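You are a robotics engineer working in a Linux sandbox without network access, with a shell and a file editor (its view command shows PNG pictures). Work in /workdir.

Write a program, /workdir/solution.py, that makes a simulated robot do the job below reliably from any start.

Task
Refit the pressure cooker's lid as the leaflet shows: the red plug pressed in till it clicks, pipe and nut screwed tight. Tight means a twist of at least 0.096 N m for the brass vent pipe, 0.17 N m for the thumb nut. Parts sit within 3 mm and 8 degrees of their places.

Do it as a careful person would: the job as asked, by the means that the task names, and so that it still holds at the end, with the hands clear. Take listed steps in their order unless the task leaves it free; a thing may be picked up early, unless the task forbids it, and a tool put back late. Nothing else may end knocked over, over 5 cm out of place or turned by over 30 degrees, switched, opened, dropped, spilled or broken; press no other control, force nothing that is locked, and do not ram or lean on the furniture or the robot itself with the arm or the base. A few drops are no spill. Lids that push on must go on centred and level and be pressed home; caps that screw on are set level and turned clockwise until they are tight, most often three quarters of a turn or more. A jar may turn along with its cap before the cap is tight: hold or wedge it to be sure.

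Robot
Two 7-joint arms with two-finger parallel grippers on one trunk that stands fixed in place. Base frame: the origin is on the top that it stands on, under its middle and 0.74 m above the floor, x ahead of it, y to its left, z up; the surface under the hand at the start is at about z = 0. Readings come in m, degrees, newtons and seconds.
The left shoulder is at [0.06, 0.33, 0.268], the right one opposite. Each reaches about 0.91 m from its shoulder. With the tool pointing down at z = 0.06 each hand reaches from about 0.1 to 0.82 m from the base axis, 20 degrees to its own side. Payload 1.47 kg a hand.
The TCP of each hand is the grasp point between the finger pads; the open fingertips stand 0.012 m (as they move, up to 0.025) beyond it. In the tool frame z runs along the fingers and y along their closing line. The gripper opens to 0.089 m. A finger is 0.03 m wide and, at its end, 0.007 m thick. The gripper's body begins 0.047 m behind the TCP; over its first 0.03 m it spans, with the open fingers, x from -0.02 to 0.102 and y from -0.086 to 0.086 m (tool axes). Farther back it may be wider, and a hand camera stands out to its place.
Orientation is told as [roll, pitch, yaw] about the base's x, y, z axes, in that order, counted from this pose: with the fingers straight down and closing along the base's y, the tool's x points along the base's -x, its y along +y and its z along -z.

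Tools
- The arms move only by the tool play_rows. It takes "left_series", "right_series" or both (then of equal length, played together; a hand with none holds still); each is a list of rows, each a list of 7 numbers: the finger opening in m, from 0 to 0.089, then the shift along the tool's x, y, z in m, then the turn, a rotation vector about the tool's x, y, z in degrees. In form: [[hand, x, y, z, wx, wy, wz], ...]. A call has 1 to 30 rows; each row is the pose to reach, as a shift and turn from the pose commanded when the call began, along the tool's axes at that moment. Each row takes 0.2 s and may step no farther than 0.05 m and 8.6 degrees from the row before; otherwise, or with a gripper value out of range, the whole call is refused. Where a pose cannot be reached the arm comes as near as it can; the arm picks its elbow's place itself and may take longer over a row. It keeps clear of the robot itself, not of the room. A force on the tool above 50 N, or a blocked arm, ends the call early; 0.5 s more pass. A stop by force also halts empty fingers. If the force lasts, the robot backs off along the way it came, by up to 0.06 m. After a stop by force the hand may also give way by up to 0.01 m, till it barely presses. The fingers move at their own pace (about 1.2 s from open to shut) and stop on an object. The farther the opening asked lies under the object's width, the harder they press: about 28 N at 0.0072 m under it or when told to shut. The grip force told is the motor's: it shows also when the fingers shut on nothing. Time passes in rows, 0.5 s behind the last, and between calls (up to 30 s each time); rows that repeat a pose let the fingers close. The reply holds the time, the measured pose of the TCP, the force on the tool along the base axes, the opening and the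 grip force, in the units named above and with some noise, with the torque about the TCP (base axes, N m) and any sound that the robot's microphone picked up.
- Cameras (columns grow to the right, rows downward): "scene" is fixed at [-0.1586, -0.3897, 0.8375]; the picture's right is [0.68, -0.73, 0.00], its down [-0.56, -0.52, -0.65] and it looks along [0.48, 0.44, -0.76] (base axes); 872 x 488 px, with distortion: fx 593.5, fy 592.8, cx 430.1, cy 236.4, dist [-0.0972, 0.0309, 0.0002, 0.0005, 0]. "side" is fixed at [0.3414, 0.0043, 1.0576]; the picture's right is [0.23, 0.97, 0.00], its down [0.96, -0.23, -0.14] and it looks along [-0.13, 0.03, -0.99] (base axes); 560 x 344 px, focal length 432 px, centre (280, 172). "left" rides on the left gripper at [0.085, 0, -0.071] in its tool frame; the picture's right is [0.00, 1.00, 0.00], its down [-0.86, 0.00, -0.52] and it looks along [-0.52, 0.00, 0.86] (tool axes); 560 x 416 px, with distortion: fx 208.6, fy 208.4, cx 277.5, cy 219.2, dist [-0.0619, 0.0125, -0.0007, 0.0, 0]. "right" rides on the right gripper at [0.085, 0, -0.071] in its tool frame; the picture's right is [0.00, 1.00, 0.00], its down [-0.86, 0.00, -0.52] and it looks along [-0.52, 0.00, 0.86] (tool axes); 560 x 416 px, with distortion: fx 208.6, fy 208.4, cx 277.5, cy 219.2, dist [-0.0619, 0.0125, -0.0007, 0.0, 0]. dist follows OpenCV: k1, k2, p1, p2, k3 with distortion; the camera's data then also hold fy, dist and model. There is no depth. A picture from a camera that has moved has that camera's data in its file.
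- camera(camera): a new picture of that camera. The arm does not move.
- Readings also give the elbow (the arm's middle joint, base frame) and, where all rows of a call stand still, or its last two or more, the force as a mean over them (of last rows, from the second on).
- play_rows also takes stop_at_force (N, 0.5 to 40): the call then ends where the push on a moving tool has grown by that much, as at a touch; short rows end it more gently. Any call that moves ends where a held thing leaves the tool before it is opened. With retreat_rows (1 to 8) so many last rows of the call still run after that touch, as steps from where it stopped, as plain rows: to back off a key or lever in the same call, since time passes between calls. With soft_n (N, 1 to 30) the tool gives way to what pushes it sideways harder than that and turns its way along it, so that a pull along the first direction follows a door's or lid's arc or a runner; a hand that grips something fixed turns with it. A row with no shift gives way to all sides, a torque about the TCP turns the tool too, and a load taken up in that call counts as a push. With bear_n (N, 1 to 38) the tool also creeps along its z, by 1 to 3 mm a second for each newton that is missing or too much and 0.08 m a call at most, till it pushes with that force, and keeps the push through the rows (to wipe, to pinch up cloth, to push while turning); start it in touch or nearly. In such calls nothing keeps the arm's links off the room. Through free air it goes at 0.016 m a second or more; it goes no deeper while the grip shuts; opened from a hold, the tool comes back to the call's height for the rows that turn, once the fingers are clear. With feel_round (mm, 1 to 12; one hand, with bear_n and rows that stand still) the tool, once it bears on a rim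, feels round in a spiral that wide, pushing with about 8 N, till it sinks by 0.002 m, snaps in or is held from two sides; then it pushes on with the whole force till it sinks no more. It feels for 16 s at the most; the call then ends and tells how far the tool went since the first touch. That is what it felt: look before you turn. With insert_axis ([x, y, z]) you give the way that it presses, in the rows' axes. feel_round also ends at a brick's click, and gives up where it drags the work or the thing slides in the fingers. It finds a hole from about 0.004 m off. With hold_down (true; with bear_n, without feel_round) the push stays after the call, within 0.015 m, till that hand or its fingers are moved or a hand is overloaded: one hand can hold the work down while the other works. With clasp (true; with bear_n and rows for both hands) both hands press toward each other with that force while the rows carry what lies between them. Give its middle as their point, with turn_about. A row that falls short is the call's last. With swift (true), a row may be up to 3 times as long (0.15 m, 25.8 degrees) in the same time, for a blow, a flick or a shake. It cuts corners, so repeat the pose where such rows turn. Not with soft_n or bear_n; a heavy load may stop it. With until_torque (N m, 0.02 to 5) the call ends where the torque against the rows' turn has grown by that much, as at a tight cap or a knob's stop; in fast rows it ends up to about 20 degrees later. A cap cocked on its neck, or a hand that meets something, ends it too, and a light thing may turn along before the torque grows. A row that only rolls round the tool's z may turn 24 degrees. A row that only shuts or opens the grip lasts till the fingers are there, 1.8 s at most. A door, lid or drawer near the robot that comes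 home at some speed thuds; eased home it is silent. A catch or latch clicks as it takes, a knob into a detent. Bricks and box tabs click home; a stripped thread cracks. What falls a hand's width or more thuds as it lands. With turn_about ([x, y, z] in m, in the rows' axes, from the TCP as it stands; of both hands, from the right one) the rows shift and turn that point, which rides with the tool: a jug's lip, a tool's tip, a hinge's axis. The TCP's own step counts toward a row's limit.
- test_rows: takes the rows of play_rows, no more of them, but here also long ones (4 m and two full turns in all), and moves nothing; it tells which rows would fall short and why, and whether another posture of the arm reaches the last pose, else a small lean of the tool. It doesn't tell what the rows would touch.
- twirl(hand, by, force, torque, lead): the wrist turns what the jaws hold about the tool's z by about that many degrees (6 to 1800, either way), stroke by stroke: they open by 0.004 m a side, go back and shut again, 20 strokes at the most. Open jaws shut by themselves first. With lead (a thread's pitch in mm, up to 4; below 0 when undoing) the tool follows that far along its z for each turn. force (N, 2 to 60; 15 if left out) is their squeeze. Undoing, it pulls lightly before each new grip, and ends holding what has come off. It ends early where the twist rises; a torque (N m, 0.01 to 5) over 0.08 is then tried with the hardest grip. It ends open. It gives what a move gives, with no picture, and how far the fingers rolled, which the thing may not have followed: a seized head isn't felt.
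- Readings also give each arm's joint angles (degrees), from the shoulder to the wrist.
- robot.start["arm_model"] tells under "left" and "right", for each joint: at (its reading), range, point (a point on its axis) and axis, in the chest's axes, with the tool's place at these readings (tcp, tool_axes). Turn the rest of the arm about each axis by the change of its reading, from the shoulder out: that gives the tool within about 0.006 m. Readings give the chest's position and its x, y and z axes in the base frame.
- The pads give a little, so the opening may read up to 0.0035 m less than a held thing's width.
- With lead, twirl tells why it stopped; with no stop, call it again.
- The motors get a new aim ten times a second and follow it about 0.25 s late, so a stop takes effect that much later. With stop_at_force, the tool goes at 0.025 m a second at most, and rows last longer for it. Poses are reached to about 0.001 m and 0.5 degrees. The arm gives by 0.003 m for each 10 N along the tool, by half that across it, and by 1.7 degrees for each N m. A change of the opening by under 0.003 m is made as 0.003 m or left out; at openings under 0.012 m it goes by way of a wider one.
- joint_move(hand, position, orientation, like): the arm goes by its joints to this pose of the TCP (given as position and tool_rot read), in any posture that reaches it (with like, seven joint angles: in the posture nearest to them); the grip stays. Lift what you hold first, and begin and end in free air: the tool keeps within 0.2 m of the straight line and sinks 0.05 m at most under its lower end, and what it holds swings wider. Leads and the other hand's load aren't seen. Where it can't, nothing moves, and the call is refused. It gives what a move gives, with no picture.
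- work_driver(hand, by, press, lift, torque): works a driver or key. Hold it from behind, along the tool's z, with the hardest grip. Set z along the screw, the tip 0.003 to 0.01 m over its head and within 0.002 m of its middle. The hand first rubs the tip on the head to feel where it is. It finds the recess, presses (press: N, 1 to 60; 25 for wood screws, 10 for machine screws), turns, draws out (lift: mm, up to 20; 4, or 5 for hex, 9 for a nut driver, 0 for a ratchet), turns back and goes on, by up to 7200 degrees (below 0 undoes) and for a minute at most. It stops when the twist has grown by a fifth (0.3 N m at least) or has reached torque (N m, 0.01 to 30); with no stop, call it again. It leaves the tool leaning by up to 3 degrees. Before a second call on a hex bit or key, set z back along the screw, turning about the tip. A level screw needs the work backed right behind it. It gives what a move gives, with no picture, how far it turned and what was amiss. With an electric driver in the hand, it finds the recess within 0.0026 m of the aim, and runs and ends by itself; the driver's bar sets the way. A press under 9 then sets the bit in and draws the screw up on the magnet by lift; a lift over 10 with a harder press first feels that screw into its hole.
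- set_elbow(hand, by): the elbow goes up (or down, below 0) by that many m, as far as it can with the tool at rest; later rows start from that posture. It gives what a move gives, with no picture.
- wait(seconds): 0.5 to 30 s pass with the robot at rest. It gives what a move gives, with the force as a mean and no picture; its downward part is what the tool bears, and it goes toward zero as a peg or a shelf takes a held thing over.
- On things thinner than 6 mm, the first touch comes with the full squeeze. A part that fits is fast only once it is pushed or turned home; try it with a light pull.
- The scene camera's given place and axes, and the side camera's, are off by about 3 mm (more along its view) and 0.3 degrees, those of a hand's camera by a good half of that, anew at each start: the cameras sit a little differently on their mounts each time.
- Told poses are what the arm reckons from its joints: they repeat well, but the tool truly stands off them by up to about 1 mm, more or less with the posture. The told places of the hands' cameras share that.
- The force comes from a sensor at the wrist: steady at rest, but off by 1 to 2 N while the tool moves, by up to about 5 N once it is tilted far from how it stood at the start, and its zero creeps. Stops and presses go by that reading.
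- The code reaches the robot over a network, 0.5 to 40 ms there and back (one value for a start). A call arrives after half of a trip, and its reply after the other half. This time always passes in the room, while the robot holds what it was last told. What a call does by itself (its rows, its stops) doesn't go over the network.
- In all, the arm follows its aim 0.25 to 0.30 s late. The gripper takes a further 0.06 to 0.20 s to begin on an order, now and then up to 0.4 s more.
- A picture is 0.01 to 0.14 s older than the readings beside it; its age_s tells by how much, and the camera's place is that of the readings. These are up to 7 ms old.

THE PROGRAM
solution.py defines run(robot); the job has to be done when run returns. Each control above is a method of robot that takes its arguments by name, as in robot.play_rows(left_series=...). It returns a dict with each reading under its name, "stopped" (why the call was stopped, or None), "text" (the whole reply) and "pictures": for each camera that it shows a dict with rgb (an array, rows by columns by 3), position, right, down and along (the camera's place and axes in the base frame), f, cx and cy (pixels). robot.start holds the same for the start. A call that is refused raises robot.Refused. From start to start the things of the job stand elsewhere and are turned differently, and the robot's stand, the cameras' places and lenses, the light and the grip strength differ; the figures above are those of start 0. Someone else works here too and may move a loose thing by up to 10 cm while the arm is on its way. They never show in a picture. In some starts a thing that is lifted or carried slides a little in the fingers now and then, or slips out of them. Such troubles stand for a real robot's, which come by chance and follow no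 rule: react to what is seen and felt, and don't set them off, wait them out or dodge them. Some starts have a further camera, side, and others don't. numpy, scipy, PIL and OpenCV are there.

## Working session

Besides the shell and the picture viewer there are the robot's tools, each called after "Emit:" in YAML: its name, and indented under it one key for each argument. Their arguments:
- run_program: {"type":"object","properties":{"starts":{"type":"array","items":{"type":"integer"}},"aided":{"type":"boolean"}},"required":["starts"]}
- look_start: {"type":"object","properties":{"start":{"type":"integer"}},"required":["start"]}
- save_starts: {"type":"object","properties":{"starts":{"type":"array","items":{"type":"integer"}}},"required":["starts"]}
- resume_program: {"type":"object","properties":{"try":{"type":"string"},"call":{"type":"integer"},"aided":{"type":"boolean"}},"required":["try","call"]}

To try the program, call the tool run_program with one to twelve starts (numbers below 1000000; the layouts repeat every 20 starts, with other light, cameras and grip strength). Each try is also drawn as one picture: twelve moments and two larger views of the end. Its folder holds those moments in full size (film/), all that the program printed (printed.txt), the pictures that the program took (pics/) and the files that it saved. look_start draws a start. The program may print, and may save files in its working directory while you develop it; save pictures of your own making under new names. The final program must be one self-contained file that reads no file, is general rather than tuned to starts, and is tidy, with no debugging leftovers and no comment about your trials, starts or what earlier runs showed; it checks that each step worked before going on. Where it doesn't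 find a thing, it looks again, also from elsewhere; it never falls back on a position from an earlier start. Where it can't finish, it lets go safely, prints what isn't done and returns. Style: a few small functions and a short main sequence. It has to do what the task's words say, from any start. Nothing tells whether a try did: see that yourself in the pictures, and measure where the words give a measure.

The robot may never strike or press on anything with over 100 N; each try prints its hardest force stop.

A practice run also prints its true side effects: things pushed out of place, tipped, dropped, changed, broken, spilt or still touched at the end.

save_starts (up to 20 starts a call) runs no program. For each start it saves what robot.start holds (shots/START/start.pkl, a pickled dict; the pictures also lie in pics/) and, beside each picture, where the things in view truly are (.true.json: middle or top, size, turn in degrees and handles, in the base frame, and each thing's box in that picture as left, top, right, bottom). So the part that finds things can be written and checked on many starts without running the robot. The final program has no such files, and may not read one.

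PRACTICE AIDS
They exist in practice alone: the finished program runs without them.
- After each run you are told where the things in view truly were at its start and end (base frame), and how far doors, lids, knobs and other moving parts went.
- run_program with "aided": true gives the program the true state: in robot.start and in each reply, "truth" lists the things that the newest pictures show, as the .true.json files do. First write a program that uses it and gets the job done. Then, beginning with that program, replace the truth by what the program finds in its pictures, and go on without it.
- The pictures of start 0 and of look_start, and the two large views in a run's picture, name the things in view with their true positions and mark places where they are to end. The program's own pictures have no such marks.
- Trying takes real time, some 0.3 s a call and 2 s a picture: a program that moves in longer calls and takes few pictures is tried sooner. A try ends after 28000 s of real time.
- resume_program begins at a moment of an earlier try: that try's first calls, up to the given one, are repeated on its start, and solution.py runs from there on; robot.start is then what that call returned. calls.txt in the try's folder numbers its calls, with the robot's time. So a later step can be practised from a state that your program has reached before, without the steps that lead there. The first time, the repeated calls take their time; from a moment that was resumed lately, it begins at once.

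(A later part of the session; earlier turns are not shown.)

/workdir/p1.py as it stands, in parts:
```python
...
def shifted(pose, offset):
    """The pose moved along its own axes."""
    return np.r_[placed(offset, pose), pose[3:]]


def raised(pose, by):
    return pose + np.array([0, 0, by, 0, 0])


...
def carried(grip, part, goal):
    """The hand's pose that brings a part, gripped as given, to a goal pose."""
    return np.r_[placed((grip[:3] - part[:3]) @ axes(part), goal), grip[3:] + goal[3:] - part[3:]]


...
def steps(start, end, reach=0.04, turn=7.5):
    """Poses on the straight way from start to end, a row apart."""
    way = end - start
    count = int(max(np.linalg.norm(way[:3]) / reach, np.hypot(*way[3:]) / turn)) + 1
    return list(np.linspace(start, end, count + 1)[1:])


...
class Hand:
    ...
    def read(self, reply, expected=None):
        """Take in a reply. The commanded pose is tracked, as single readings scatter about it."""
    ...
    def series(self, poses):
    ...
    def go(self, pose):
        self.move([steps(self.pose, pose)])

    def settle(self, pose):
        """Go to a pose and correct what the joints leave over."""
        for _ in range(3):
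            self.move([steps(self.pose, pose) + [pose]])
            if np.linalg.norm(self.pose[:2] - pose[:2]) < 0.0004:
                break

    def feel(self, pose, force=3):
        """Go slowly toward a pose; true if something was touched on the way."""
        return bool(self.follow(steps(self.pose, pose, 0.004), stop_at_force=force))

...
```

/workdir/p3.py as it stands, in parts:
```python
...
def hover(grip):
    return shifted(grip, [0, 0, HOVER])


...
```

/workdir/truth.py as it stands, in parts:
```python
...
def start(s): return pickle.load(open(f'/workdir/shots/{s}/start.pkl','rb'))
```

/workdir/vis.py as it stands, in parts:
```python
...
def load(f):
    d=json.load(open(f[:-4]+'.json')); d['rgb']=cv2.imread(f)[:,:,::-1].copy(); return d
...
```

```bash
cd /workdir; for s in 4 3; do echo == $s; grep -v "test:" runs/025_start$s/log.txt | cut -c1-210 | grep -v "find \(lid\|pipe\|pin\|handle\|weight\|nut\)" | head -50; done
```

```text
== 4
c49 t73 calibrate R -> None [ 0.0011  0.0012  0.0027  0.0009 -0.0004  0.0005] [394.1 -109.5 13.2 215.4 0] <lid 393 -110 f0 y-145 t0>
c63 t102 calibrate L -> None [ 0.0016 -0.0006 -0.0012  0.0019 -0.0022  0.    ] [392.5 -108.1 13.2 215.5 0] <lid 393 -110 f0 y-145 t0>
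c63 t102 find plug dict -> True [169.4 -34.1 9.5 0.0 0] <plug 167 -34 f0 y-33 t0> [0.7, 0.0, 0.0, 0.0, 0.0]
c65 t102 plan plug False -> (L Move(grip[169.4 -34.1 34.5 105.0 0] w18/32 goal[404.4 -62.8 38.5 26.2 0] 0)) 
c70 t118 find plug list -> True [166.9 -32.9 9.5 0.0 0] <plug 167 -34 f0 y-33 t0> [0.9]
c78 t128 SETBACK the plug is not in the fingers (0.0128, 0.0888)
c107 t172 find plug dict -> True [240.2 -90.5 9.5 0.0 0] <plug 238 -89 f0 y175 t180> [0.71, 0.0, 0.0, 0.0, 0.0]
c109 t172 plan plug False -> (R Move(grip[240.2 -90.5 34.5 195.0 0] w18/32 goal[405.6 -64.5 38.5 22.5 0] 0)) 
c114 t185 find plug list -> True [242.0 -87.6 9.5 0.0 0] <plug 238 -89 f0 y175 t180> [0.73]
c119 t192 SETBACK the plug is not in the fingers (0.0315, 0.0115)
c150 t242 find plug dict -> True [240.4 -89.2 9.5 0.0 0] <plug 237 -88 f0 y175 t180> [0.69, 0.0, 0.0, 0.0, 0.0]
c154 t254 plan plug False -> (R Move(grip[240.4 -89.2 34.5 195.0 0] w18/32 goal[405.9 -64.5 38.5 22.5 0] 0)) 
c160 t261 find plug list -> True [242.3 -87.0 9.5 0.0 0] <plug 237 -88 f0 y175 t180> [0.77]
c164 t267 SETBACK the plug is not in the fingers (0.0315, 0.0124)
c194 t313 find plug dict -> True [240.6 -88.9 9.5 0.0 0] <plug 237 -88 f0 y175 t180> [0.7, 0.0, 0.0, 0.0, 0.0]
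c199 t325 plan plug False -> (R Move(grip[240.6 -88.9 34.5 195.0 0] w18/32 goal[405.8 -64.5 38.5 22.5 0] 0)) 
c205 t333 find plug list -> True [241.8 -86.9 9.5 0.0 0] <plug 237 -88 f0 y175 t180> [0.77]
c209 t339 SETBACK the plug is not in the fingers (0.0315, 0.0124)
c239 t387 find plug dict -> True [240.0 -88.7 9.5 0.0 0] <plug 237 -88 f0 y175 t180> [0.72, 0.0, 0.0, 0.0, 0.0]
c244 t399 plan plug False -> (R Move(grip[240.0 -88.7 34.5 195.0 0] w18/32 goal[405.9 -64.5 38.5 22.5 0] 0)) 
c250 t407 find plug list -> True [242.3 -87.3 9.5 0.0 0] <plug 237 -88 f0 y175 t180> [0.76]
c255 t414 SETBACK the plug is not in the fingers (0.0315, 0.0128)
== 3
c49 t74 calibrate R -> None [-0.0006  0.001   0.0007 -0.0037  0.0027  0.0017] [255.0 -93.4 13.2 152.8 0] <lid 255 -92 f0 y153 t0>
c62 t103 calibrate L -> None [ 0.0028  0.0017 -0.0025 -0.0031  0.0012  0.001 ] [255.3 -91.3 13.2 152.7 0] <lid 255 -92 f0 y153 t0>
c62 t103 find plug dict -> True [383.9 91.7 9.5 0.0 0] <plug 384 91 f0 y-93 t0> [0.85, 0.0, 0.0, 0.0, 0.0]
c64 t103 plan plug False -> (L Move(grip[383.9 91.7 34.5 135.0 0] w18/32 goal[301.1 -81.1 38.5 -14.6 0] 0)) 
c69 t115 find plug list -> True [384.6 90.8 9.5 0.0 0] <plug 384 91 f0 y-93 t0> [0.86]
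c75 t123 SETBACK the plug is not in the fingers (0.0127, 0.0887)
c105 t169 find plug dict -> True [383.0 185.2 9.5 0.0 0] <plug 383 184 f0 y138 t180> [0.71, 0.0, 0.0, 0.0, 0.0]
c109 t180 plan plug False -> (L Move(grip[383.0 185.2 34.5 150.0 0] w18/32 goal[300.7 -83.4 38.5 -29.8 0] 0)) 
c114 t187 find plug list -> True [386.8 182.3 9.5 0.0 0] <plug 383 184 f0 y138 t180> [0.76]
c121 t195 pick L plug -> Move(grip[386.9 182.4 34.2 150.2 0] w18/32 goal[300.7 -83.4 38.5 -29.8 0] 0) w 0.0167
c123 t198 HEARD thud
c123 t198      {} [330.5 -38.6 137.4] 125.3 F [-0.2, -0.2, 0.0] Mz 0.0 gap 0.0127 r 9: the held thing left the tool; the c
c123 t198 SETBACK the left hand did not get through: stopped in row 9 (left hand): the held thing left the tool; the commanded pose is now the measured one (0.0127, 0.0887)
c130 t207 put_down -> None 
c132 t207 plan plug False -> (L Move(grip[250.0 60.0 34.5 120.0 0] w18/32 goal[300.7 -83.4 38.5 0.2 0] 0)) 
c138 t214 find plug list -> True [347.6 12.2 9.5 0.0 0] <plug 350 13 f0 y129 t180> [0.0, 0.8, 0.0, 0.0, 0.0, 0.0]
c138 t214 pick L plug -> None w 0.0319
c140 t214 plan plug False -> (L Move(grip[347.6 12.2 34.5 135.0 0] w18/32 goal[300.7 -83.4 38.5 -14.8 0] 0)) 
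c146 t219 find plug list -> True [354.1 11.0 9.5 0.0 0] <plug 350 13 f0 y129 t180> [0.74]
c152 t227 SETBACK the plug is not in the fingers (0.0127, 0.0887)
c184 t278 find plug dict -> True [352.0 15.9 9.0 268.4 90] <plug 352 14 f0 y129 t180> [0.62, 0.0, 0.0, 0.0, 0.0]
c186 t278 plan plug False -> (R Move(grip[351.9 12.5 28.0 268.4 0] w18/32 goal[310.0 -240.0 9.0 289.8 90] 0)) 
c192 t292 find plug list -> True [351.3 12.6 9.0 55.6 90] <plug 352 14 f0 y129 t180> [0.74]
c192 t292 pick R plug -> None w 0.0319
c194 t292 plan plug False -> (R Move(grip[353.2 15.4 28.0 235.6 0] w18/32 goal[310.0 -240.0 9.0 289.8 90] 0)) 
c200 t297 find plug list -> True [351.3 12.1 9.0 52.1 90] <plug 352 14 f0 y129 t180> [0.76]
c208 t307 pick R plug -> Move(grip[352.8 15.1 28.4 232.1 0] w18/32 goal[310.0 -240.0 9.0 289.8 90] 0) w 0.0173
c213 t316      {'stop_at_force': 2.5} [ 312.4 -242.9   27.8] 109.7 F [0.3, 0.2, 0.6] Mz 0.0 gap 0.0173 r 5: the force on the tool changed by as
c215 t318 put_down -> None 
c217 t318 plan plug False -> (R Move(grip[317.4 -260.6 28.6 289.8 55] w18/32 goal[310.0 -270.0 9.5 103.5 0] 0)) 
c224 t329 find plug list -> True [312.5 -243.2 9.0 295.8 90] <plug 312 -242 f0 y8 t180> [0.79]
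c224 t329 pick R plug -> None w 0.0315
c226 t329 plan plug False -> (R Move(grip[313.9 -246.3 28.0 115.8 0] w18/32 goal[310.0 -240.0 9.0 289.8 90] 0)) 
c233 t340 find plug list -> True [312.3 -242.6 9.0 304.4 90] <plug 312 -242 f0 y8 t180> [0.78]
c239 t348 pick R plug -> Move(grip[314.1 -245.5 27.7 124.3 -0] w18/32 goal[310.0 -240.0 9.0 289.8 90] 0) w 0.0177
c244 t354      {'stop_at_force': 2.5} [ 311.  -243.    28.5] 109.9 F [0.4, 0.2, 0.1] Mz 0.0 gap 0.0177 r 5: the force on the tool changed by as
c246 t356 put_down -> None 
c248 t356 plan plug False -> (R Move(grip[317.4 -260.6 28.6 289.8 55] w18/32 goal[310.0 -270.0 9.5 103.5 0] 0)) 
c255 t366 find plug list -> True [312.6 -240.2 9.0 241.5 90] <plug 312 -242 f0 y8 t180> [0.76]
c255 t366 pick R plug -> None w 0.0315
c262 t375 plan plug False -> (R Move(grip[311.0 -243.2 28.0 241.5 0] w18/32 goal[310.0 -240.0 9.0 289.8 90] 0)) 
c267 t381 find plug list -> True [310.0 -240.7 9.0 58.8 90] <plug 312 -242 f0 y8 t180> [0.77]
c267 t381 pick R plug -> None w 0.0315
c272 t387 plan plug False -> (L Move(grip[321.3 -222.0 28.6 58.8 55] w18/32 goal[250.0 60.0 9.5 575.1 0] 0)) 
c278 t398 find plug list -> True [310.2 -238.9 9.0 62.1 90] <plug 312 -242 f0 y8 t180> [0.76]
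c278 t398 pick L plug -> None w 0.0319
c278 t398 SETBACK no good grip on the plug (None, None)
c285 t408 plan plug False -> (R Move(grip[311.8 -235.9 28.0 242.1 0] w18/32 goal[310.0 -240.0 9.0 289.8 90] 0)) 
c290 t415 find plug list -> True [309.4 -241.0 9.0 37.0 90] <plug 312 -242 f0 y8 t180> [0.76]
c290 t415 pick R plug -> None w 0.0315
```

```bash
cd /workdir && for s in 13; do echo == $s; grep -v "test:" runs/025_start$s/log.txt | cut -c1-210 | grep -v "find \(lid\|pipe\|plug\|weight\|nut\)" | sed -n '1,60p'; done
```

```text
== 13
c49 t74 calibrate R -> None [ 0.0014  0.0002 -0.0063 -0.0014 -0.001   0.0004] [225.1 -116.3 13.2 285.5 0] <lid 226 -117 f0 y-74 t0>
c62 t102 calibrate L -> None [ 0.0015 -0.0007  0.001  -0.0011 -0.0014 -0.0008] [224.3 -117.5 13.2 285.3 0] <lid 226 -117 f0 y-74 t0>
c62 t102 find pin dict -> True [263.8 58.5 10.5 0.0 0] <pin 266 59 f0 y-176 t0> [0.77, 0.0, 0.0, 0.0, 0.0]
c62 t102 find handle dict -> False None <handle -10 -187 f0 y-107 t0> [0.0, 0.0, 0.0, 0.0, 0.0]
c90 t155 find pin dict -> True [264.7 58.2 10.5 0.0 0] <pin 266 59 f0 y-176 t0> [0.81]
c90 t155 find handle dict -> True [380.6 -612.0 8.0 187.9 0] <handle -10 -187 f0 y-107 t0> [0.36, 0.0, 0.49, 0.0, 0.0]
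c94 t166 plan plug False -> (L Move(grip[113.2 127.3 34.5 105.0 0] w18/32 goal[186.6 -90.0 38.5 1.8 0] 0)) 
c106 t183 pick L plug -> Move(grip[113.0 126.2 33.9 105.0 0] w18/32 goal[186.6 -90.0 38.5 1.8 0] 0) w 0.0175
c110 t187 sight_lid L View -> True [224.2 -117.6 13.2 645.2 0] <lid 226 -117 f0 y-74 t0> agree 0.77
c110 t187 aim -> [186.0 -90.7 62.9 106.8 0] <plug 187 -89 f103 y-95 t0>[187.2 -89.9 112.5 1.9 0] off [-0.5  0.4]
c114 t192      {'stop_at_force': 3} [185.9 -91.1  68. ] 106.8 F [0.0, 0.7, -0.2] Mz 0.0 gap 0.018 r 3: the force on the tool changed by as
c115 t194      {'bear_n': 6} [186.  -91.   62.9] 106.8 F [-1.7, 1.9, 6.3] Mz 0.01 gap 0.018 
c115 t194 insert [186.0 -90.7 62.9 106.8 0] -> True [186.0 -91.0 62.9 106.8 1]
c120 t201      {'stop_at_force': 2.5} [186.3 -91.1  72.4] 106.9 F [-0.1, 0.7, 0.5] Mz 0.01 gap 0.0 r 7: the force on the tool changed by as
c120 t201 touch L plug -> 0.0004 
c121 t202 HEARD snap
c121 t202      {'bear_n': 15} [186.6 -93.2  71.2] 106.9 F [-1.3, 2.7, 14.0] Mz -0.01 gap 0.0 
c123 t204 fit plug -> None 
c125 t204 plan pin False -> (L Move(grip[264.7 58.2 36.5 120.0 0] w13/27 goal[243.7 -75.0 37.5 -5.6 0] 0)) 
c130 t209 find pin list -> True [264.7 57.9 10.5 0.0 0] <pin 266 59 f0 y-176 t0> [0.76]
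c136 t217 SETBACK the pin is not in the fingers (0.008, 0.0887)
c166 t262 find pin dict -> False None <pin 266 59 f0 y-176 t0> [0.31, 0.0, 0.0, 0.0, 0.0]
c166 t262 find handle dict -> False None <handle -10 -187 f0 y-107 t0> [0.0, 0.0, 0.0, 0.0, 0.0, 0.0]
c193 t310 find pin dict -> True [187.1 110.9 10.5 0.0 0] <pin 266 59 f0 y-176 t0> [0.49, 0.0, 0.0, 0.0, 0.0]
c193 t310 find handle dict -> True [416.7 -600.1 8.0 4.7 0] <handle -10 -187 f0 y-107 t0> [0.0, 0.5, 0.0, 0.0, 0.0]
c195 t310 plan pin False -> (L Move(grip[187.1 110.9 36.5 120.0 0] w13/27 goal[243.9 -75.0 37.5 -5.6 0] 0)) 
c200 t322 find pin list -> True [189.4 108.0 10.5 0.0 0] <pin 266 59 f0 y-176 t0> [0.64]
c204 t327 SETBACK the pin is not in the fingers (0.008, 0.0887)
c234 t371 find pin dict -> False None <pin 266 59 f0 y-176 t0> [0.39, 0.0, 0.0, 0.0, 0.0]
c234 t371 find handle dict -> False None <handle -10 -187 f0 y-107 t0> [0.0, 0.0, 0.0, 0.0, 0.0, 0.0]
c261 t419 find pin dict -> True [186.6 110.6 10.5 0.0 0] <pin 266 59 f0 y-176 t0> [0.52, 0.0, 0.0, 0.0, 0.0]
c261 t419 find handle dict -> True [384.1 -606.1 8.0 186.7 0] <handle -10 -187 f0 y-107 t0> [0.0, 0.5, 0.0, 0.0, 0.0]
c263 t419 plan pin False -> (L Move(grip[186.6 110.6 36.5 120.0 0] w13/27 goal[243.8 -74.9 37.5 -5.6 0] 0)) 
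c268 t430 find pin list -> True [188.9 107.4 10.5 0.0 0] <pin 266 59 f0 y-176 t0> [0.64]
c274 t438 SETBACK the pin is not in the fingers (0.008, 0.0887)
c306 t488 find pin dict -> False None <pin 187 110 f0 y-85 t180> [0.41, 0.0, 0.0, 0.0, 0.0]
c306 t488 find handle dict -> False None <handle -10 -187 f0 y-107 t0> [0.0, 0.0, 0.0, 0.0, 0.0, 0.0]
c334 t535 find pin dict -> True [185.9 109.4 10.5 0.0 0] <pin 187 110 f0 y-85 t180> [0.49, 0.0, 0.0, 0.0, 0.0]
c334 t535 find handle dict -> True [418.0 -607.5 8.0 4.6 0] <handle -10 -187 f0 y-107 t0> [0.0, 0.49, 0.0, 0.0, 0.0]
c336 t535 plan pin False -> (L Move(grip[185.9 109.4 36.5 120.0 0] w13/27 goal[243.8 -74.9 37.5 -5.6 0] 0)) 
c341 t549 find pin list -> True [187.7 106.9 10.5 0.0 0] <pin 187 110 f0 y-85 t180> [0.68]
c349 t558 SETBACK the pin is not in the fingers (0.0075, 0.0887)
c381 t609 find pin dict -> False None <pin 187 110 f0 y-84 t180> [0.4, 0.0, 0.0, 0.0, 0.0]
c381 t609 find handle dict -> False None <handle -10 -187 f0 y-107 t0> [0.0, 0.0, 0.0, 0.0, 0.0, 0.0]
c408 t656 find pin dict -> True [185.9 109.7 10.5 0.0 0] <pin 187 110 f0 y-84 t180> [0.51, 0.0, 0.0, 0.0, 0.0]
c408 t656 find handle dict -> True [407.4 -601.4 8.0 4.3 0] <handle -10 -187 f0 y-107 t0> [0.0, 0.49, 0.0, 0.0, 0.0]
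c410 t656 plan pin False -> (L Move(grip[185.9 109.7 36.5 120.0 0] w13/27 goal[244.0 -75.0 37.5 -5.6 0] 0)) 
c415 t670 find pin list -> True [188.4 106.2 10.5 0.0 0] <pin 187 110 f0 y-84 t180> [0.65]
c421 t678 SETBACK the pin is not in the fingers (0.0075, 0.0887)
```

```bash
cd /workdir && for s in 5 9 7 2; do echo == $s; grep -v "test:" runs/025_start$s/log.txt | cut -c1-200 | grep -B4 -A7 "left the tool; the c$" ; done; grep -h "find plug" runs/023_start4/printed.txt | cut -c1-150
```

```text
== 5
c96 t146 plan pin False -> (L Move(grip[71.1 122.6 36.5 120.0 0] w13/27 goal[305.1 51.1 37.5 11.3 0] 0)) 
c101 t152 find pin list -> True [71.5 122.0 10.5 0.0 0] <pin 70 121 f0 y139 t0> [0.87]
c110 t164 pick L pin -> Move(grip[71.8 122.1 36.8 120.1 0] w13/27 goal[305.1 51.1 37.5 11.3 0] 0) w 0.0128
c112 t167 HEARD thud
c112 t167      {} [280.2  47.8 137.8] 130.1 F [-0.9, -0.1, 0.2] Mz 0.0 gap 0.0084 r 9: the held thing left the tool; the c
c112 t167 SETBACK the left hand did not get through: stopped in row 9 (left hand): the held thing left the tool; the commanded pose is now the measured one (0.0084, 0.0888)
c119 t175 put_down -> None 
c121 t175 plan pin False -> (L Move(grip[220.0 -0.0 36.5 120.0 0] w13/27 goal[305.1 51.1 37.5 11.3 0] 0)) 
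c127 t182 find pin list -> False None <pin 259 -150 f-3 y88 t90> [0.0, 0.0, 0.0, 0.0, 0.0, 0.0]
c127 t182 SETBACK the pin is not where it was (None, None)
c156 t228 find lid dict -> True [339.7 82.5 13.2 82.8 0] <lid 339 82 f0 y83 t0> [0.8]
c156 t228 find pipe dict -> True [162.3 287.4 9.3 273.4 90] <pipe 161 285 f0 y-86 t90> [0.72]
== 9
c326 t416 plan weight False -> (L Move(grip[426.2 79.8 40.0 90.0 0] w29/43 goal[286.4 54.0 66.0 39.4 0] 0)) 
c331 t424 find weight list -> True [427.4 79.5 16.0 0.0 0] <weight 427 79 f0 y111 t0> [0.8]
c339 t435 pick L weight -> Move(grip[427.4 79.2 39.8 90.1 0] w29/43 goal[286.4 54.0 66.0 39.4 0] 0) w 0.0299
c341 t437 HEARD thud
c341 t437      {} [286.9  54.4 164. ] 129.3 F [0.1, -0.2, -0.4] Mz 0.0 gap 0.0232 r 6: the held thing left the tool; the c
c341 t437 SETBACK the left hand did not get through: stopped in row 6 (left hand): the held thing left the tool; the commanded pose is now the measured one (0.0232, 0.0888)
c348 t447 put_down -> None 
c350 t447 plan weight False -> (L Move(grip[370.0 210.0 40.0 165.0 0] w29/43 goal[286.4 54.0 66.0 -35.6 0] 0)) 
c356 t453 find weight list -> True [336.2 55.2 42.5 0.0 0] <weight 336 54 f26 y136 t0> [0.0, 0.81, 0.35, 0.0, 0.0, 0.0]
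c356 t453 pick L weight -> None w 0.0432
c358 t453 plan weight False -> (L Move(grip[336.2 55.2 66.5 135.0 0] w29/43 goal[286.4 54.0 66.0 -5.6 0] 0)) 
c363 t459 find weight list -> True [336.6 54.4 42.5 0.0 0] <weight 336 54 f26 y136 t0> [0.79]
== 7
c283 t427 touch L pipe -> -0.0005 
c284 t428 fit pipe -> None 
c286 t428 plan weight False -> (L Move(grip[372.6 -50.0 40.0 135.0 0] w29/43 goal[175.1 -18.4 66.0 -26.7 0] 0)) 
c291 t433 find weight list -> True [374.1 -48.6 16.0 0.0 0] <weight 373 -49 f0 y57 t0> [0.79]
c297 t442      {} [374.  -47.8 125. ] 134.9 F [0.6, -0.4, -0.4] Mz 0.0 gap 0.0228 r 2: the held thing left the tool; the c
c297 t442 SETBACK the left hand did not get through: stopped in row 2 (left hand): the held thing left the tool; the commanded pose is now the measured one (0.0228, 0.0)
c305 t451 put_down -> None 
c307 t451 plan weight False -> (L Move(grip[310.0 60.0 40.0 135.0 0] w29/43 goal[175.1 -18.4 66.0 -26.7 0] 0)) 
c313 t458 find weight list -> True [393.7 563.4 16.0 0.0 0] <weight 307 -92 f0 y169 t180> [0.0, 0.47, 0.38, 0.3, 0.41, 0.0]
c313 t458 pick L weight -> None w 0.0428
c315 t458 plan weight False -> (L Move(grip[393.7 549.4 37.2 270.0 50] w29/43 goal[310.0 60.0 16.0 -227.2 0] 0)) 
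c321 t466 find weight list -> False None <weight 307 -92 f0 y169 t180> [0.0, 0.0, 0.0, 0.0, 0.0, 0.0]
== 2
c542 t628 plan nut False -> (R Move(grip[370.0 -300.0 28.0 180.0 0] w25/39 goal[273.4 -59.6 59.0 141.7 0] 180)) 
c548 t635 find nut list -> True [371.0 -302.3 7.0 0.0 0] <nut 370 -301 f0 y-34 t0> [0.89]
c555 t643 pick R nut -> Move(grip[370.7 -302.1 27.7 179.9 0] w25/39 goal[273.4 -59.6 59.0 141.7 0] 180) w 0.0248
c557 t646 HEARD thud
c557 t646      {} [ 366.1 -237.8  135.8] -144.4 F [-0.7, -0.5, 0.7] Mz -0.01 gap 0.0 r 5: the held thing left the tool; the c
c557 t646 SETBACK the right hand did not get through: stopped in row 5 (right hand): the held thing left the tool; the commanded pose is now the measured one (0.0, 0.0)
c585 t689 find lid dict -> True [221.0 -13.6 13.2 318.6 0] <lid 220 -12 f0 y-41 t0> [0.66]
c585 t689 find nut dict -> True [347.6 -238.1 7.0 0.0 0] <nut 347 -237 f0 y125 t180> [0.84, 0.32, 0.3, 0.43, 0.0]
c590 t702 plan nut False -> (R Move(grip[347.6 -238.1 28.0 195.0 0] w25/39 goal[273.5 -59.9 59.0 126.7 0] 180)) 
c595 t709 find nut list -> True [347.2 -238.0 7.0 0.0 0] <nut 347 -237 f0 y125 t180> [0.87]
c601 t716 pick R nut -> Move(grip[347.1 -238.0 27.7 194.9 0] w25/39 goal[273.5 -59.9 59.0 126.7 0] 180) w 0.0244
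c605 t722 sight_lid R View -> True [220.8 -13.1 13.2 319.0 0] <lid 220 -12 f0 y-41 t0> agree 0.73
c40 t57 find plug list -> True [168.4 -31.9 9.5 0.0 0] <plug 167 -34 f0 y-33 t0> [0.63, 0.0, 0.0, 0.0, 0.0]
c58 t85 find plug list -> True [168.6 -33.4 9.5 0.0 0] <plug 167 -34 f0 y-33 t0> [0.83]
c96 t141 find plug list -> True [167.1 -122.6 9.0 259.4 90] <plug 165 -123 f-4 y-3 t90> [0.68, 0.0, 0.0, 0.0, 0.0]
c105 t156 find plug list -> True [165.8 -123.0 9.0 269.1 90] <plug 165 -123 f-4 y-3 t90> [0.83]
c130 t184 find plug list -> True [372.0 -360.6 9.0 263.5 90] <plug 370 -361 f-4 y-6 t90> [0.78]
c153 t211 find plug list -> True [371.1 -360.0 9.5 0.0 0] <plug 370 -361 f0 y-65 t0> [0.8]
c161 t215 find plug list -> True [371.1 -360.0 9.5 0.0 0] <plug 370 -361 f0 y-65 t0> [0.81]
```

```bash
cd /workdir && for s in 11 12 6 7; do echo == $s; cat runs/025_start$s/log.txt | cut -c1-230 | grep -B5 -m3 "SETBACK .*\(out of reach\|no free\)" ; done
```

```text
== 11
c99 t145   test: left hand would fall short: row 12, 13, 14, 15, 16 (row 12: the arm would meet the robot's body; short by 0.021 m and 7.0 degrees;
c103 t152   test: left hand would fall short: row 14, 15, 16, 17 (row 14: the arm would meet the robot's body; short by 0.023 m and 3.0 degrees; no 
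c104 t152   test: left hand would fall short: row 14, 15, 16, 17 (row 14: the arm would meet the robot's body; short by 0.026 m and 1.0 degrees; no 
c106 t152 plan pin False -> (L Move(grip[161.4 353.2 37.7 180.0 -20] w13/27 goal[340.0 180.0 10.5 61.8 0] 0)) 
c111 t159 find pin list -> True [160.0 353.4 10.5 0.0 0] <pin 162 354 f0 y180 t0> [0.81]
c115 t163 SETBACK the left hand did not get through: out of reach (0.0268, 0.0888)
--
c121 t164   test: left hand would fall short: row 7, 8, 9, 10, 11 (row 7: the arm would meet the robot's body; short by 0.005 m and 7.0 degrees; no 
c125 t169   test: left hand would fall short: row 14, 15, 16, 17 (row 14: the arm would meet the robot's body; short by 0.025 m and 3.0 degrees; no 
c126 t169   test: left hand would fall short: row 14, 15, 16, 17 (row 14: the arm would meet the robot's body; short by 0.027 m and 2.0 degrees; no 
c128 t169 plan pin False -> (L Move(grip[161.0 353.4 37.7 180.0 -20] w13/27 goal[340.0 180.0 10.5 61.8 0] 0)) 
c133 t176 find pin list -> True [160.1 353.8 10.5 0.0 0] <pin 162 354 f0 y180 t0> [0.8]
c139 t183 SETBACK the left hand did not get through: out of reach (0.0268, 0.0888)
--
c149 t190   test: left hand would fall short: row 14, 15, 16, 17 (row 14: the arm would meet the robot's body; short by 0.025 m and 3.0 degrees; no 
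c150 t190   test: left hand would fall short: row 14, 15, 16, 17 (row 14: the arm would meet the robot's body; short by 0.026 m and 1.0 degrees; no 
c151 t190   test: left hand would fall short: row 16 (row 16: the arm would meet the robot's body; short by 0.022 m and 0.0 degrees; another posture
c153 t190 plan pin False -> (L Move(grip[161.0 354.3 37.7 210.0 -20] w13/27 goal[340.0 180.0 10.5 31.8 0] 0)) 
c158 t196 find pin list -> True [160.0 354.2 10.5 0.0 0] <pin 162 354 f0 y180 t0> [0.74]
c169 t209 SETBACK the left hand did not get through: out of reach (0.0128, 0.0888)
== 12
c41 t61 find lid dict -> True [256.1 82.0 13.2 272.1 0] <lid 253 78 f0 y-88 t0> [0.36, 0.34, 0.73, 0.33, 0.36]
c50 t81 find lid list -> True [252.9 79.2 13.2 272.3 0] <lid 253 78 f0 y-88 t0> [0.78]
c50 t81 calibrate R -> None [-0.0001  0.0017 -0.0012 -0.0004  0.0013 -0.0009] [252.2 78.6 13.2 272.2 0] <lid 253 78 f0 y-88 t0>
c50 t81 SETBACK no free way for the right hand (None, None)
--
c147 t234      {'stop_at_force': 2.5} [281.7 113.6  72.3] 135.8 F [-0.2, 0.4, 0.2] Mz 0.01 gap 0.0 r 7: the force on the tool changed by as
c147 t234 touch L pin -> -0.0007 
c148 t234 fit pin -> None 
c150 t234 plan pipe False -> (L Move(grip[258.9 329.5 28.0 148.8 0] w6/26 goal[370.0 420.0 9.3 466.2 90] 0)) 
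c155 t240 find pipe list -> True [241.2 340.3 9.3 328.1 90] <pipe 244 339 f0 y-32 t90> [0.75]
c161 t246 SETBACK the left hand did not get through: out of reach (0.0261, 0.0887)
c164 t247 plan pipe False -> (L Move(grip[257.7 330.0 28.0 148.1 0] w6/26 goal[370.0 420.0 9.3 466.2 90] 0)) 
c169 t250 find pipe list -> True [242.9 339.6 9.3 326.6 90] <pipe 244 339 f0 y-32 t90> [0.77]
c173 t254 SETBACK the left hand did not get through: out of reach (0.0261, 0.0887)
== 6
c120 t170      {'stop_at_force': 2.5} [ 212.4 -147.2   72. ] 107.9 F [-0.2, 0.2, 0.4] Mz 0.0 gap 0.0 r 7: the force on the tool changed by as
c120 t170 touch L pin -> -0.0010 
c121 t171 fit pin -> None 
c123 t171 plan pipe False -> (L Move(grip[289.4 353.1 28.0 191.1 0] w19/33 goal[250.0 60.0 9.3 35.1 90] 0)) 
c128 t179 find pipe list -> True [285.4 352.2 9.3 192.8 90] <pipe 284 351 f0 y-168 t90> [0.79]
c133 t184 SETBACK the left hand did not get through: out of reach (0.0329, 0.0887)
== 7
c124 t193      {'stop_at_force': 2.5} [193.6  22.8  72.1] -110.4 F [-0.2, 0.6, 0.6] Mz 0.01 gap 0.0 r 7: the force on the tool changed by as
c124 t193 touch R pin -> -0.0009 
c125 t194 fit pin -> None 
c130 t202 plan pipe False -> (L Move(grip[170.7 163.3 28.0 145.4 0] w19/33 goal[310.0 60.0 9.3 42.8 90] 0)) 
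c135 t210 find pipe list -> True [168.1 165.2 9.3 144.9 90] <pipe 166 165 f0 y146 t90> [0.77]
c139 t214 SETBACK the left hand did not get through: out of reach (0.0328, 0.0)
c142 t215 plan pipe False -> (L Move(grip[171.0 163.2 28.0 144.9 0] w19/33 goal[310.0 60.0 9.3 42.8 90] 0)) 
c147 t219 find pipe list -> True [168.2 165.4 9.3 145.5 90] <pipe 166 165 f0 y146 t90> [0.75]
c153 t224 SETBACK the left hand did not get through: out of reach (0.0328, 0.0)
```

```bash
cd /workdir && cat x1.py; sed -n 150,163p runs/025_start12/calls.txt; cat > x2.py <<'EOF'


def _run(robot):
    robot.start['arm_model'] = {'left': {'point': [[0.06, 0.33, 0]]}, 'right': {'point': [[0.06, -0.33, 0]]}}
    h = Hand(robot, 'left')
    print(h.pose, robot.start['left_joint angles'], robot.start['left_elbow'])
    g = np.array([.2577, .330, .028, 148.1, 0])
    print(robot.test_rows(**h.series([g]))['text'])
    for z in (.085, .068, .05, .04, .028):
        r = robot.play_rows(**h.series(steps(h.pose, np.r_[g[:2], z, g[3:]])))
        h.read(r); print(z, h.pose, r['left_joint angles'], r['left_elbow'], r['text'][:200])
EOF
./mk.sh p1.py p2.py p3.py p4.py dbg.py x2.py
```

```text
def _run(robot):
    robot.start['arm_model']={'left':{'point':[[.06,.33,0]]},'right':{'point':[[.06,-.33,0]]}}
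    h=Hand(robot,'left')
    def sh(w):
        robot.camera(camera='left'); print(w,_f(h.pose),h.width,h.force,_tr('pipe'))
    part=np.array([.3078,.1271,.0093,229.7,90]); g=np.r_[placed([0,0,-.0035],part)[:2],.028,229.7,0]
    h.settle(shifted(g,[0,0,.04])); sh('over')
    h.feel(g,4); h.settle(g); sh('down')
    h.grip(0); sh('shut')
    h.go(raised(g,.02)); sh('up')
    h.go(raised(g,.075)); sh('up')
150 234.8 s test_rows
151 236.1 s play_rows
152 238.3 s play_rows
153 239.2 s play_rows
154 240.2 s wait
155 240.2 s camera
156 241.5 s play_rows
157 242.4 s play_rows
158 243.3 s play_rows
159 244.3 s play_rows
160 245.0 s play_rows
161 245.8 s play_rows
162 246.7 s play_rows
163 246.8 s test_rows
```

Emit:
resume_program:
  try: "025_start12"
  call: 154

```text
start 12: the program ran to its end; ended at 245 s after 6 calls; force stops 0; side effects: none; picture: runs/026_start12/film.png
truly, at the start (base frame, m): small cooker lid middle [0.253, 0.078, 0.03], turned -88.0 degrees; yellow pressure pin middle [0.339, 0.211, 0.011], turned -26.0 degrees; valve weight middle [0.278, 0.217, 0.016], turned -157.0 degrees; black lid handle middle [0.126, -0.112, 0.008], turned -16.0 degrees; red safety plug middle [0.298, 0.267, 0.01], turned -7.0 degrees; brass vent pipe middle [0.244, 0.339, 0.01], turned -32.0 degrees; thumb nut middle [0.253, -0.063, 0.007], turned 161.0 degrees; leaflet middle [0.478, 0.068, 0.133], turned -94.0 degrees; valve board middle [0.18, 0.32, 0.009], turned -90.0 degrees
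truly, at the end (base frame, m): small cooker lid middle [0.255, 0.078, 0.03], turned -88.0 degrees; yellow pressure pin middle [0.283, 0.115, 0.038], turned -26.0 degrees; valve weight middle [0.278, 0.217, 0.016], turned -157.0 degrees; black lid handle middle [0.126, -0.112, 0.008], turned -16.0 degrees; red safety plug middle [0.223, 0.113, 0.038], turned -120.0 degrees; brass vent pipe middle [0.244, 0.339, 0.01], turned -32.0 degrees; thumb nut middle [0.253, -0.063, 0.007], turned 161.0 degrees; valve board middle [0.18, 0.32, 0.009], turned -90.0 degrees; leaflet middle [0.478, 0.068, 0.133], turned -94.0 degrees
[  0.259    0.3295   0.103  148.7     -0.1   ] [-3.8, -52.0, 5.4, 178.1, 5.3, 54.0, -34.8] [-0.138, 0.3122, 0.4901]
every row is in reach
0.085 [  0.2581   0.3292   0.0859 148.2     -0.1   ] [-3.4, -48.8, 5.4, 180.0, 5.5, 49.0, -35.2] [-0.125, 0.314, 0.5] time: 240.9
left_position: [0.2581, 0.3292, 0.0859]
left_tool_rot: [0.1, -0.1, 148.2]
left_wrist_force: [-0.2, 0.2, 0.0]
left_moment: [-0.01, -0.05, 0.01]
left_finger_gap: 0.0261
left_gripper_force: 0
0.068 [  0.2578   0.3306   0.0672 148.2     -0.1   ] [39.3, -61.2, -57.4, 177.5, -56.5, 62.8, 5.2] [-0.1002, 0.518, 0.4339] time: 242.7
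left_position: [0.2578, 0.3306, 0.0672]
left_tool_rot: [-0.2, -0.1, 148.2]
left_wrist_force: [0.0, 0.4, -0.2]
left_moment: [-0.03, -0.02, 0.01]
left_finger_gap: 0.0261
left_gripper_force: 
0.05 [  0.2576   0.3296   0.0498 148.2     -0.2   ] [40.1, -55.9, -61.7, 178.2, -60.8, 57.0, 6.5] [-0.0849, 0.513, 0.4529] time: 243.6
left_position: [0.2576, 0.3296, 0.0498]
left_tool_rot: [-0.2, -0.2, 148.2]
left_wrist_force: [-0.2, 0.4, -0.2]
left_moment: [-0.06, -0.03, 0.01]
left_finger_gap: 0.0261
left_gripper_force:
0.04 [  0.2584   0.3301   0.0398 147.7      0.1   ] [41.1, -52.5, -65.2, 178.1, -63.6, 53.3, 6.4] [-0.074, 0.51, 0.4638] time: 244.4
left_position: [0.2584, 0.3301, 0.0398]
left_tool_rot: [0.2, 0.1, 147.7]
left_wrist_force: [0.0, 0.3, -0.4]
left_moment: [-0.04, -0.01, 0.01]
left_finger_gap: 0.0261
left_gripper_force: 0.
0.028 [  0.2574   0.3305   0.0277 148.2      0.4   ] [42.1, -48.4, -68.9, 178.5, -67.9, 48.6, 8.5] [-0.0611, 0.5051, 0.4771] time: 245.1
left_position: [0.2574, 0.3305, 0.0277]
left_tool_rot: [-0.1, 0.4, 148.2]
left_wrist_force: [-0.5, 0.7, -0.3]
left_moment: [-0.07, -0.06, 0.01]
left_finger_gap: 0.0261
left_gripper_force: 
END calls 6 tests 1 t 245 real 5 cpu 1
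```

```bash
cd /workdir
cat > x2.py <<'EOF'


def _run(robot):
    robot.start['arm_model'] = {'left': {'point': [[0.06, 0.33, 0]]}, 'right': {'point': [[0.06, -0.33, 0]]}}
    h = Hand(robot, 'left')
    rd = h.read
    def read(r, e=None):
        o = rd(r, e); t = r['text'].split('\n')
        print(h.pose, r['left_joint angles'], [l for l in t if not l.startswith(('left_', 'right_', 'time', 'chest'))]); return o
    h.read = read
    g = carried(np.array([.2589, .3295, .028, 148.8, 0]), np.array([.2422, .3396, .0093, 328.8, 90]), np.array([.2412, .3403, .0093, 328.1, 90]))
    print(g)
    h.settle(shifted(g, [0, 0, 0.04])); print('feel'); h.feel(g, 4); print('settle'); h.settle(g)
    print('up'); h.go(raised(h.pose, 0.01)); h.go(hover(h.pose))
EOF
./mk.sh p1.py p2.py p3.py p4.py dbg.py x2.py; python3 -c "
import pickle;s=pickle.load(open('shots/0/start.pkl','rb'));print(s['arm_model']['left']['range'],s['arm_model']['right']['range'])"; python3 kin.py | tail -42
```

```text
[[-175.0, 175.0], [-116.0, 118.0], [-175.0, 175.0], [-3.0, 181.0], [-175.0, 175.0], [-95.0, 178.0], [-175.0, 175.0]] [[-175.0, 175.0], [-116.0, 118.0], [-175.0, 175.0], [-3.0, 181.0], [-175.0, 175.0], [-95.0, 178.0], [-175.0, 175.0]]
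[  76.1  -17.   -32.5  143.6  -11.6   51.4 -128. ]
[ 69.7 -16.  -26.3 143.7  -9.   51.1 -85. ]
[ 63.7 -15.3 -20.5 143.8  -6.8  50.8 -41.8]
[ 52.5 -14.6  -9.5 143.8  -3.1  50.6  45.2]
obs [  74.8  -16.8  -31.2  143.7  -11.1   51.3 -128.4] [ 67.3 -15.7 -23.9 143.8  -8.1  50.9 -85.7] [ 62.8 -15.3 -19.6 143.8  -6.5  50.9 -42.1] [ 52.1 -14.6  -9.2 144.   -2.9  50.4  44.9]
[  51.9  -69.5  -38.7  138.2  -37.   103.1 -153.5] obs [51.4, -69.6, -38.7, 138.4, -36.8, 102.9, -153.7]
[-0.0409  0.3298  1.1502]
[[-1.     -0.0003 -0.0001]
 [ 0.0003 -1.     -0.    ]
 [-0.0001 -0.      1.    ]]
[[ 0.0601  0.3299  0.2679]
 [ 0.0601  0.3299  0.2679]
 [ 0.06    0.3299  0.561 ]
 [ 0.1126  0.3299  0.5609]
 [ 0.035   0.3299  0.9033]
 [ 0.035   0.3299  0.9033]
 [-0.041   0.3299  1.0004]]
[[ 0.      0.     -1.    ]
 [ 0.0002  1.      0.    ]
 [ 0.     -0.     -1.    ]
 [ 0.0002  1.     -0.    ]
 [ 0.0001 -0.     -1.    ]
 [ 0.0003  1.      0.    ]
 [ 0.0001  0.     -1.    ]]
[-0.0411 -0.3302  1.1501]
[[-1.     -0.0001  0.0001]
 [ 0.0001 -1.     -0.    ]
 [ 0.0001 -0.      1.    ]]
[[ 0.0599 -0.3301  0.2679]
 [ 0.0599 -0.3301  0.2679]
 [ 0.0599 -0.3301  0.5609]
 [ 0.1124 -0.3301  0.5609]
 [ 0.0349 -0.3301  0.9034]
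 [ 0.0349 -0.3301  0.9034]
 [-0.0411 -0.3302  1.0003]]
[[ 0.      0.      1.    ]
 [ 0.0001  1.      0.    ]
 [ 0.0001  0.      1.    ]
 [ 0.0002  1.      0.    ]
 [ 0.     -0.      1.    ]
 [ 0.0002  1.     -0.    ]
 [ 0.0001 -0.      1.    ]]
```

Emit:
resume_program:
  try: "025_start12"
  call: 154

```text
start 12: the program ran to its end; ended at 246 s after 6 calls; force stops 0; side effects: none; picture: runs/027_start12/film.png
truly, at the start (base frame, m): small cooker lid middle [0.253, 0.078, 0.03], turned -88.0 degrees; yellow pressure pin middle [0.339, 0.211, 0.011], turned -26.0 degrees; valve weight middle [0.278, 0.217, 0.016], turned -157.0 degrees; black lid handle middle [0.126, -0.112, 0.008], turned -16.0 degrees; red safety plug middle [0.298, 0.267, 0.01], turned -7.0 degrees; brass vent pipe middle [0.244, 0.339, 0.01], turned -32.0 degrees; thumb nut middle [0.253, -0.063, 0.007], turned 161.0 degrees; leaflet middle [0.478, 0.068, 0.133], turned -94.0 degrees; valve board middle [0.18, 0.32, 0.009], turned -90.0 degrees
truly, at the end (base frame, m): small cooker lid middle [0.255, 0.078, 0.03], turned -88.0 degrees; valve weight middle [0.278, 0.217, 0.016], turned -157.0 degrees; black lid handle middle [0.126, -0.112, 0.008], turned -16.0 degrees; red safety plug middle [0.223, 0.113, 0.038], turned -120.0 degrees; brass vent pipe middle [0.244, 0.339, 0.01], turned -32.0 degrees; valve board middle [0.18, 0.32, 0.009], turned -90.0 degrees; leaflet middle [0.478, 0.068, 0.133], turned -94.0 degrees
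[  0.2578   0.33     0.028  148.1      0.    ]
[  0.2587   0.3297   0.068  148.2      0.    ] [-11.9, -45.1, 19.7, 181.0, 20.0, 44.1, -44.1] ["left joints allow a turn about the tool's z of: [140.0, -20.0]"]
[  0.2586   0.3296   0.0681 148.3      0.1   ] [-12.2, -45.3, 20.3, 181.1, 20.8, 44.3, -44.6] ["left joints allow a turn about the tool's z of: [130.0, -10.0]"]
[  0.2577   0.3299   0.068  148.2      0.    ] [-13.1, -45.8, 21.7, 181.1, 22.1, 44.8, -45.5] ["left joints allow a turn about the tool's z of: [130.0, -10.0]"]
feel
[  0.2575   0.3298   0.0658 148.2      0.1   ] [-14.3, -45.5, 23.8, 181.1, 24.3, 44.5, -46.7] ["left hand out of reach, approached as far as the arm can: row 2 (row 2: the arm would meet the robot's body; short by 0.005 m and 0.0 degrees)", "left joints allow a turn about the tool's z of: [130.0, 0.0]"]
settle
[  0.2576   0.3298   0.0659 148.2      0.1   ] [-14.2, -45.5, 23.8, 181.1, 24.3, 44.5, -46.7] ["left hand out of reach, approached as far as the arm can: row 1 (row 1: the arm would meet the robot's body; short by 0.038 m and 0.0 degrees)", "left joints allow a turn about the tool's z of: [130.0, 0.0]"]
[  0.2576   0.3298   0.0659 148.2      0.1   ] [-14.2, -45.5, 23.8, 181.1, 24.3, 44.5, -46.7] ["left hand out of reach, approached as far as the arm can: row 1 (row 1: the arm would meet the robot's body; short by 0.038 m and 0.0 degrees)", "left joints allow a turn about the tool's z of: [130.0, 0.0]"]
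Traceback (most recent call last):
  File "solution.py", line 1292, in run
    try: _run(_Robot(robot))
         ~~~~^^^^^^^^^^^^^^^
  File "solution.py", line 1309, in _run
    h.settle(shifted(g, [0, 0, 0.04])); print('feel'); h.feel(g, 4); print('settle'); h.settle(g)
                                                                                      ~~~~~~~~^^^
  File "solution.py", line 151, in settle
    self.move([steps(self.pose, pose) + [pose]])
    ~~~~~~~~~^^^^^^^^^^^^^^^^^^^^^^^^^^^^^^^^^^^
  File "solution.py", line 143, in move
    raise Setback(f'the {self.name} hand did not get through: {stop or "out of reach"}')
<run_path>.Setback: the left hand did not get through: out of reach

END calls 6 tests 0 t 246 real 6 cpu 1
```

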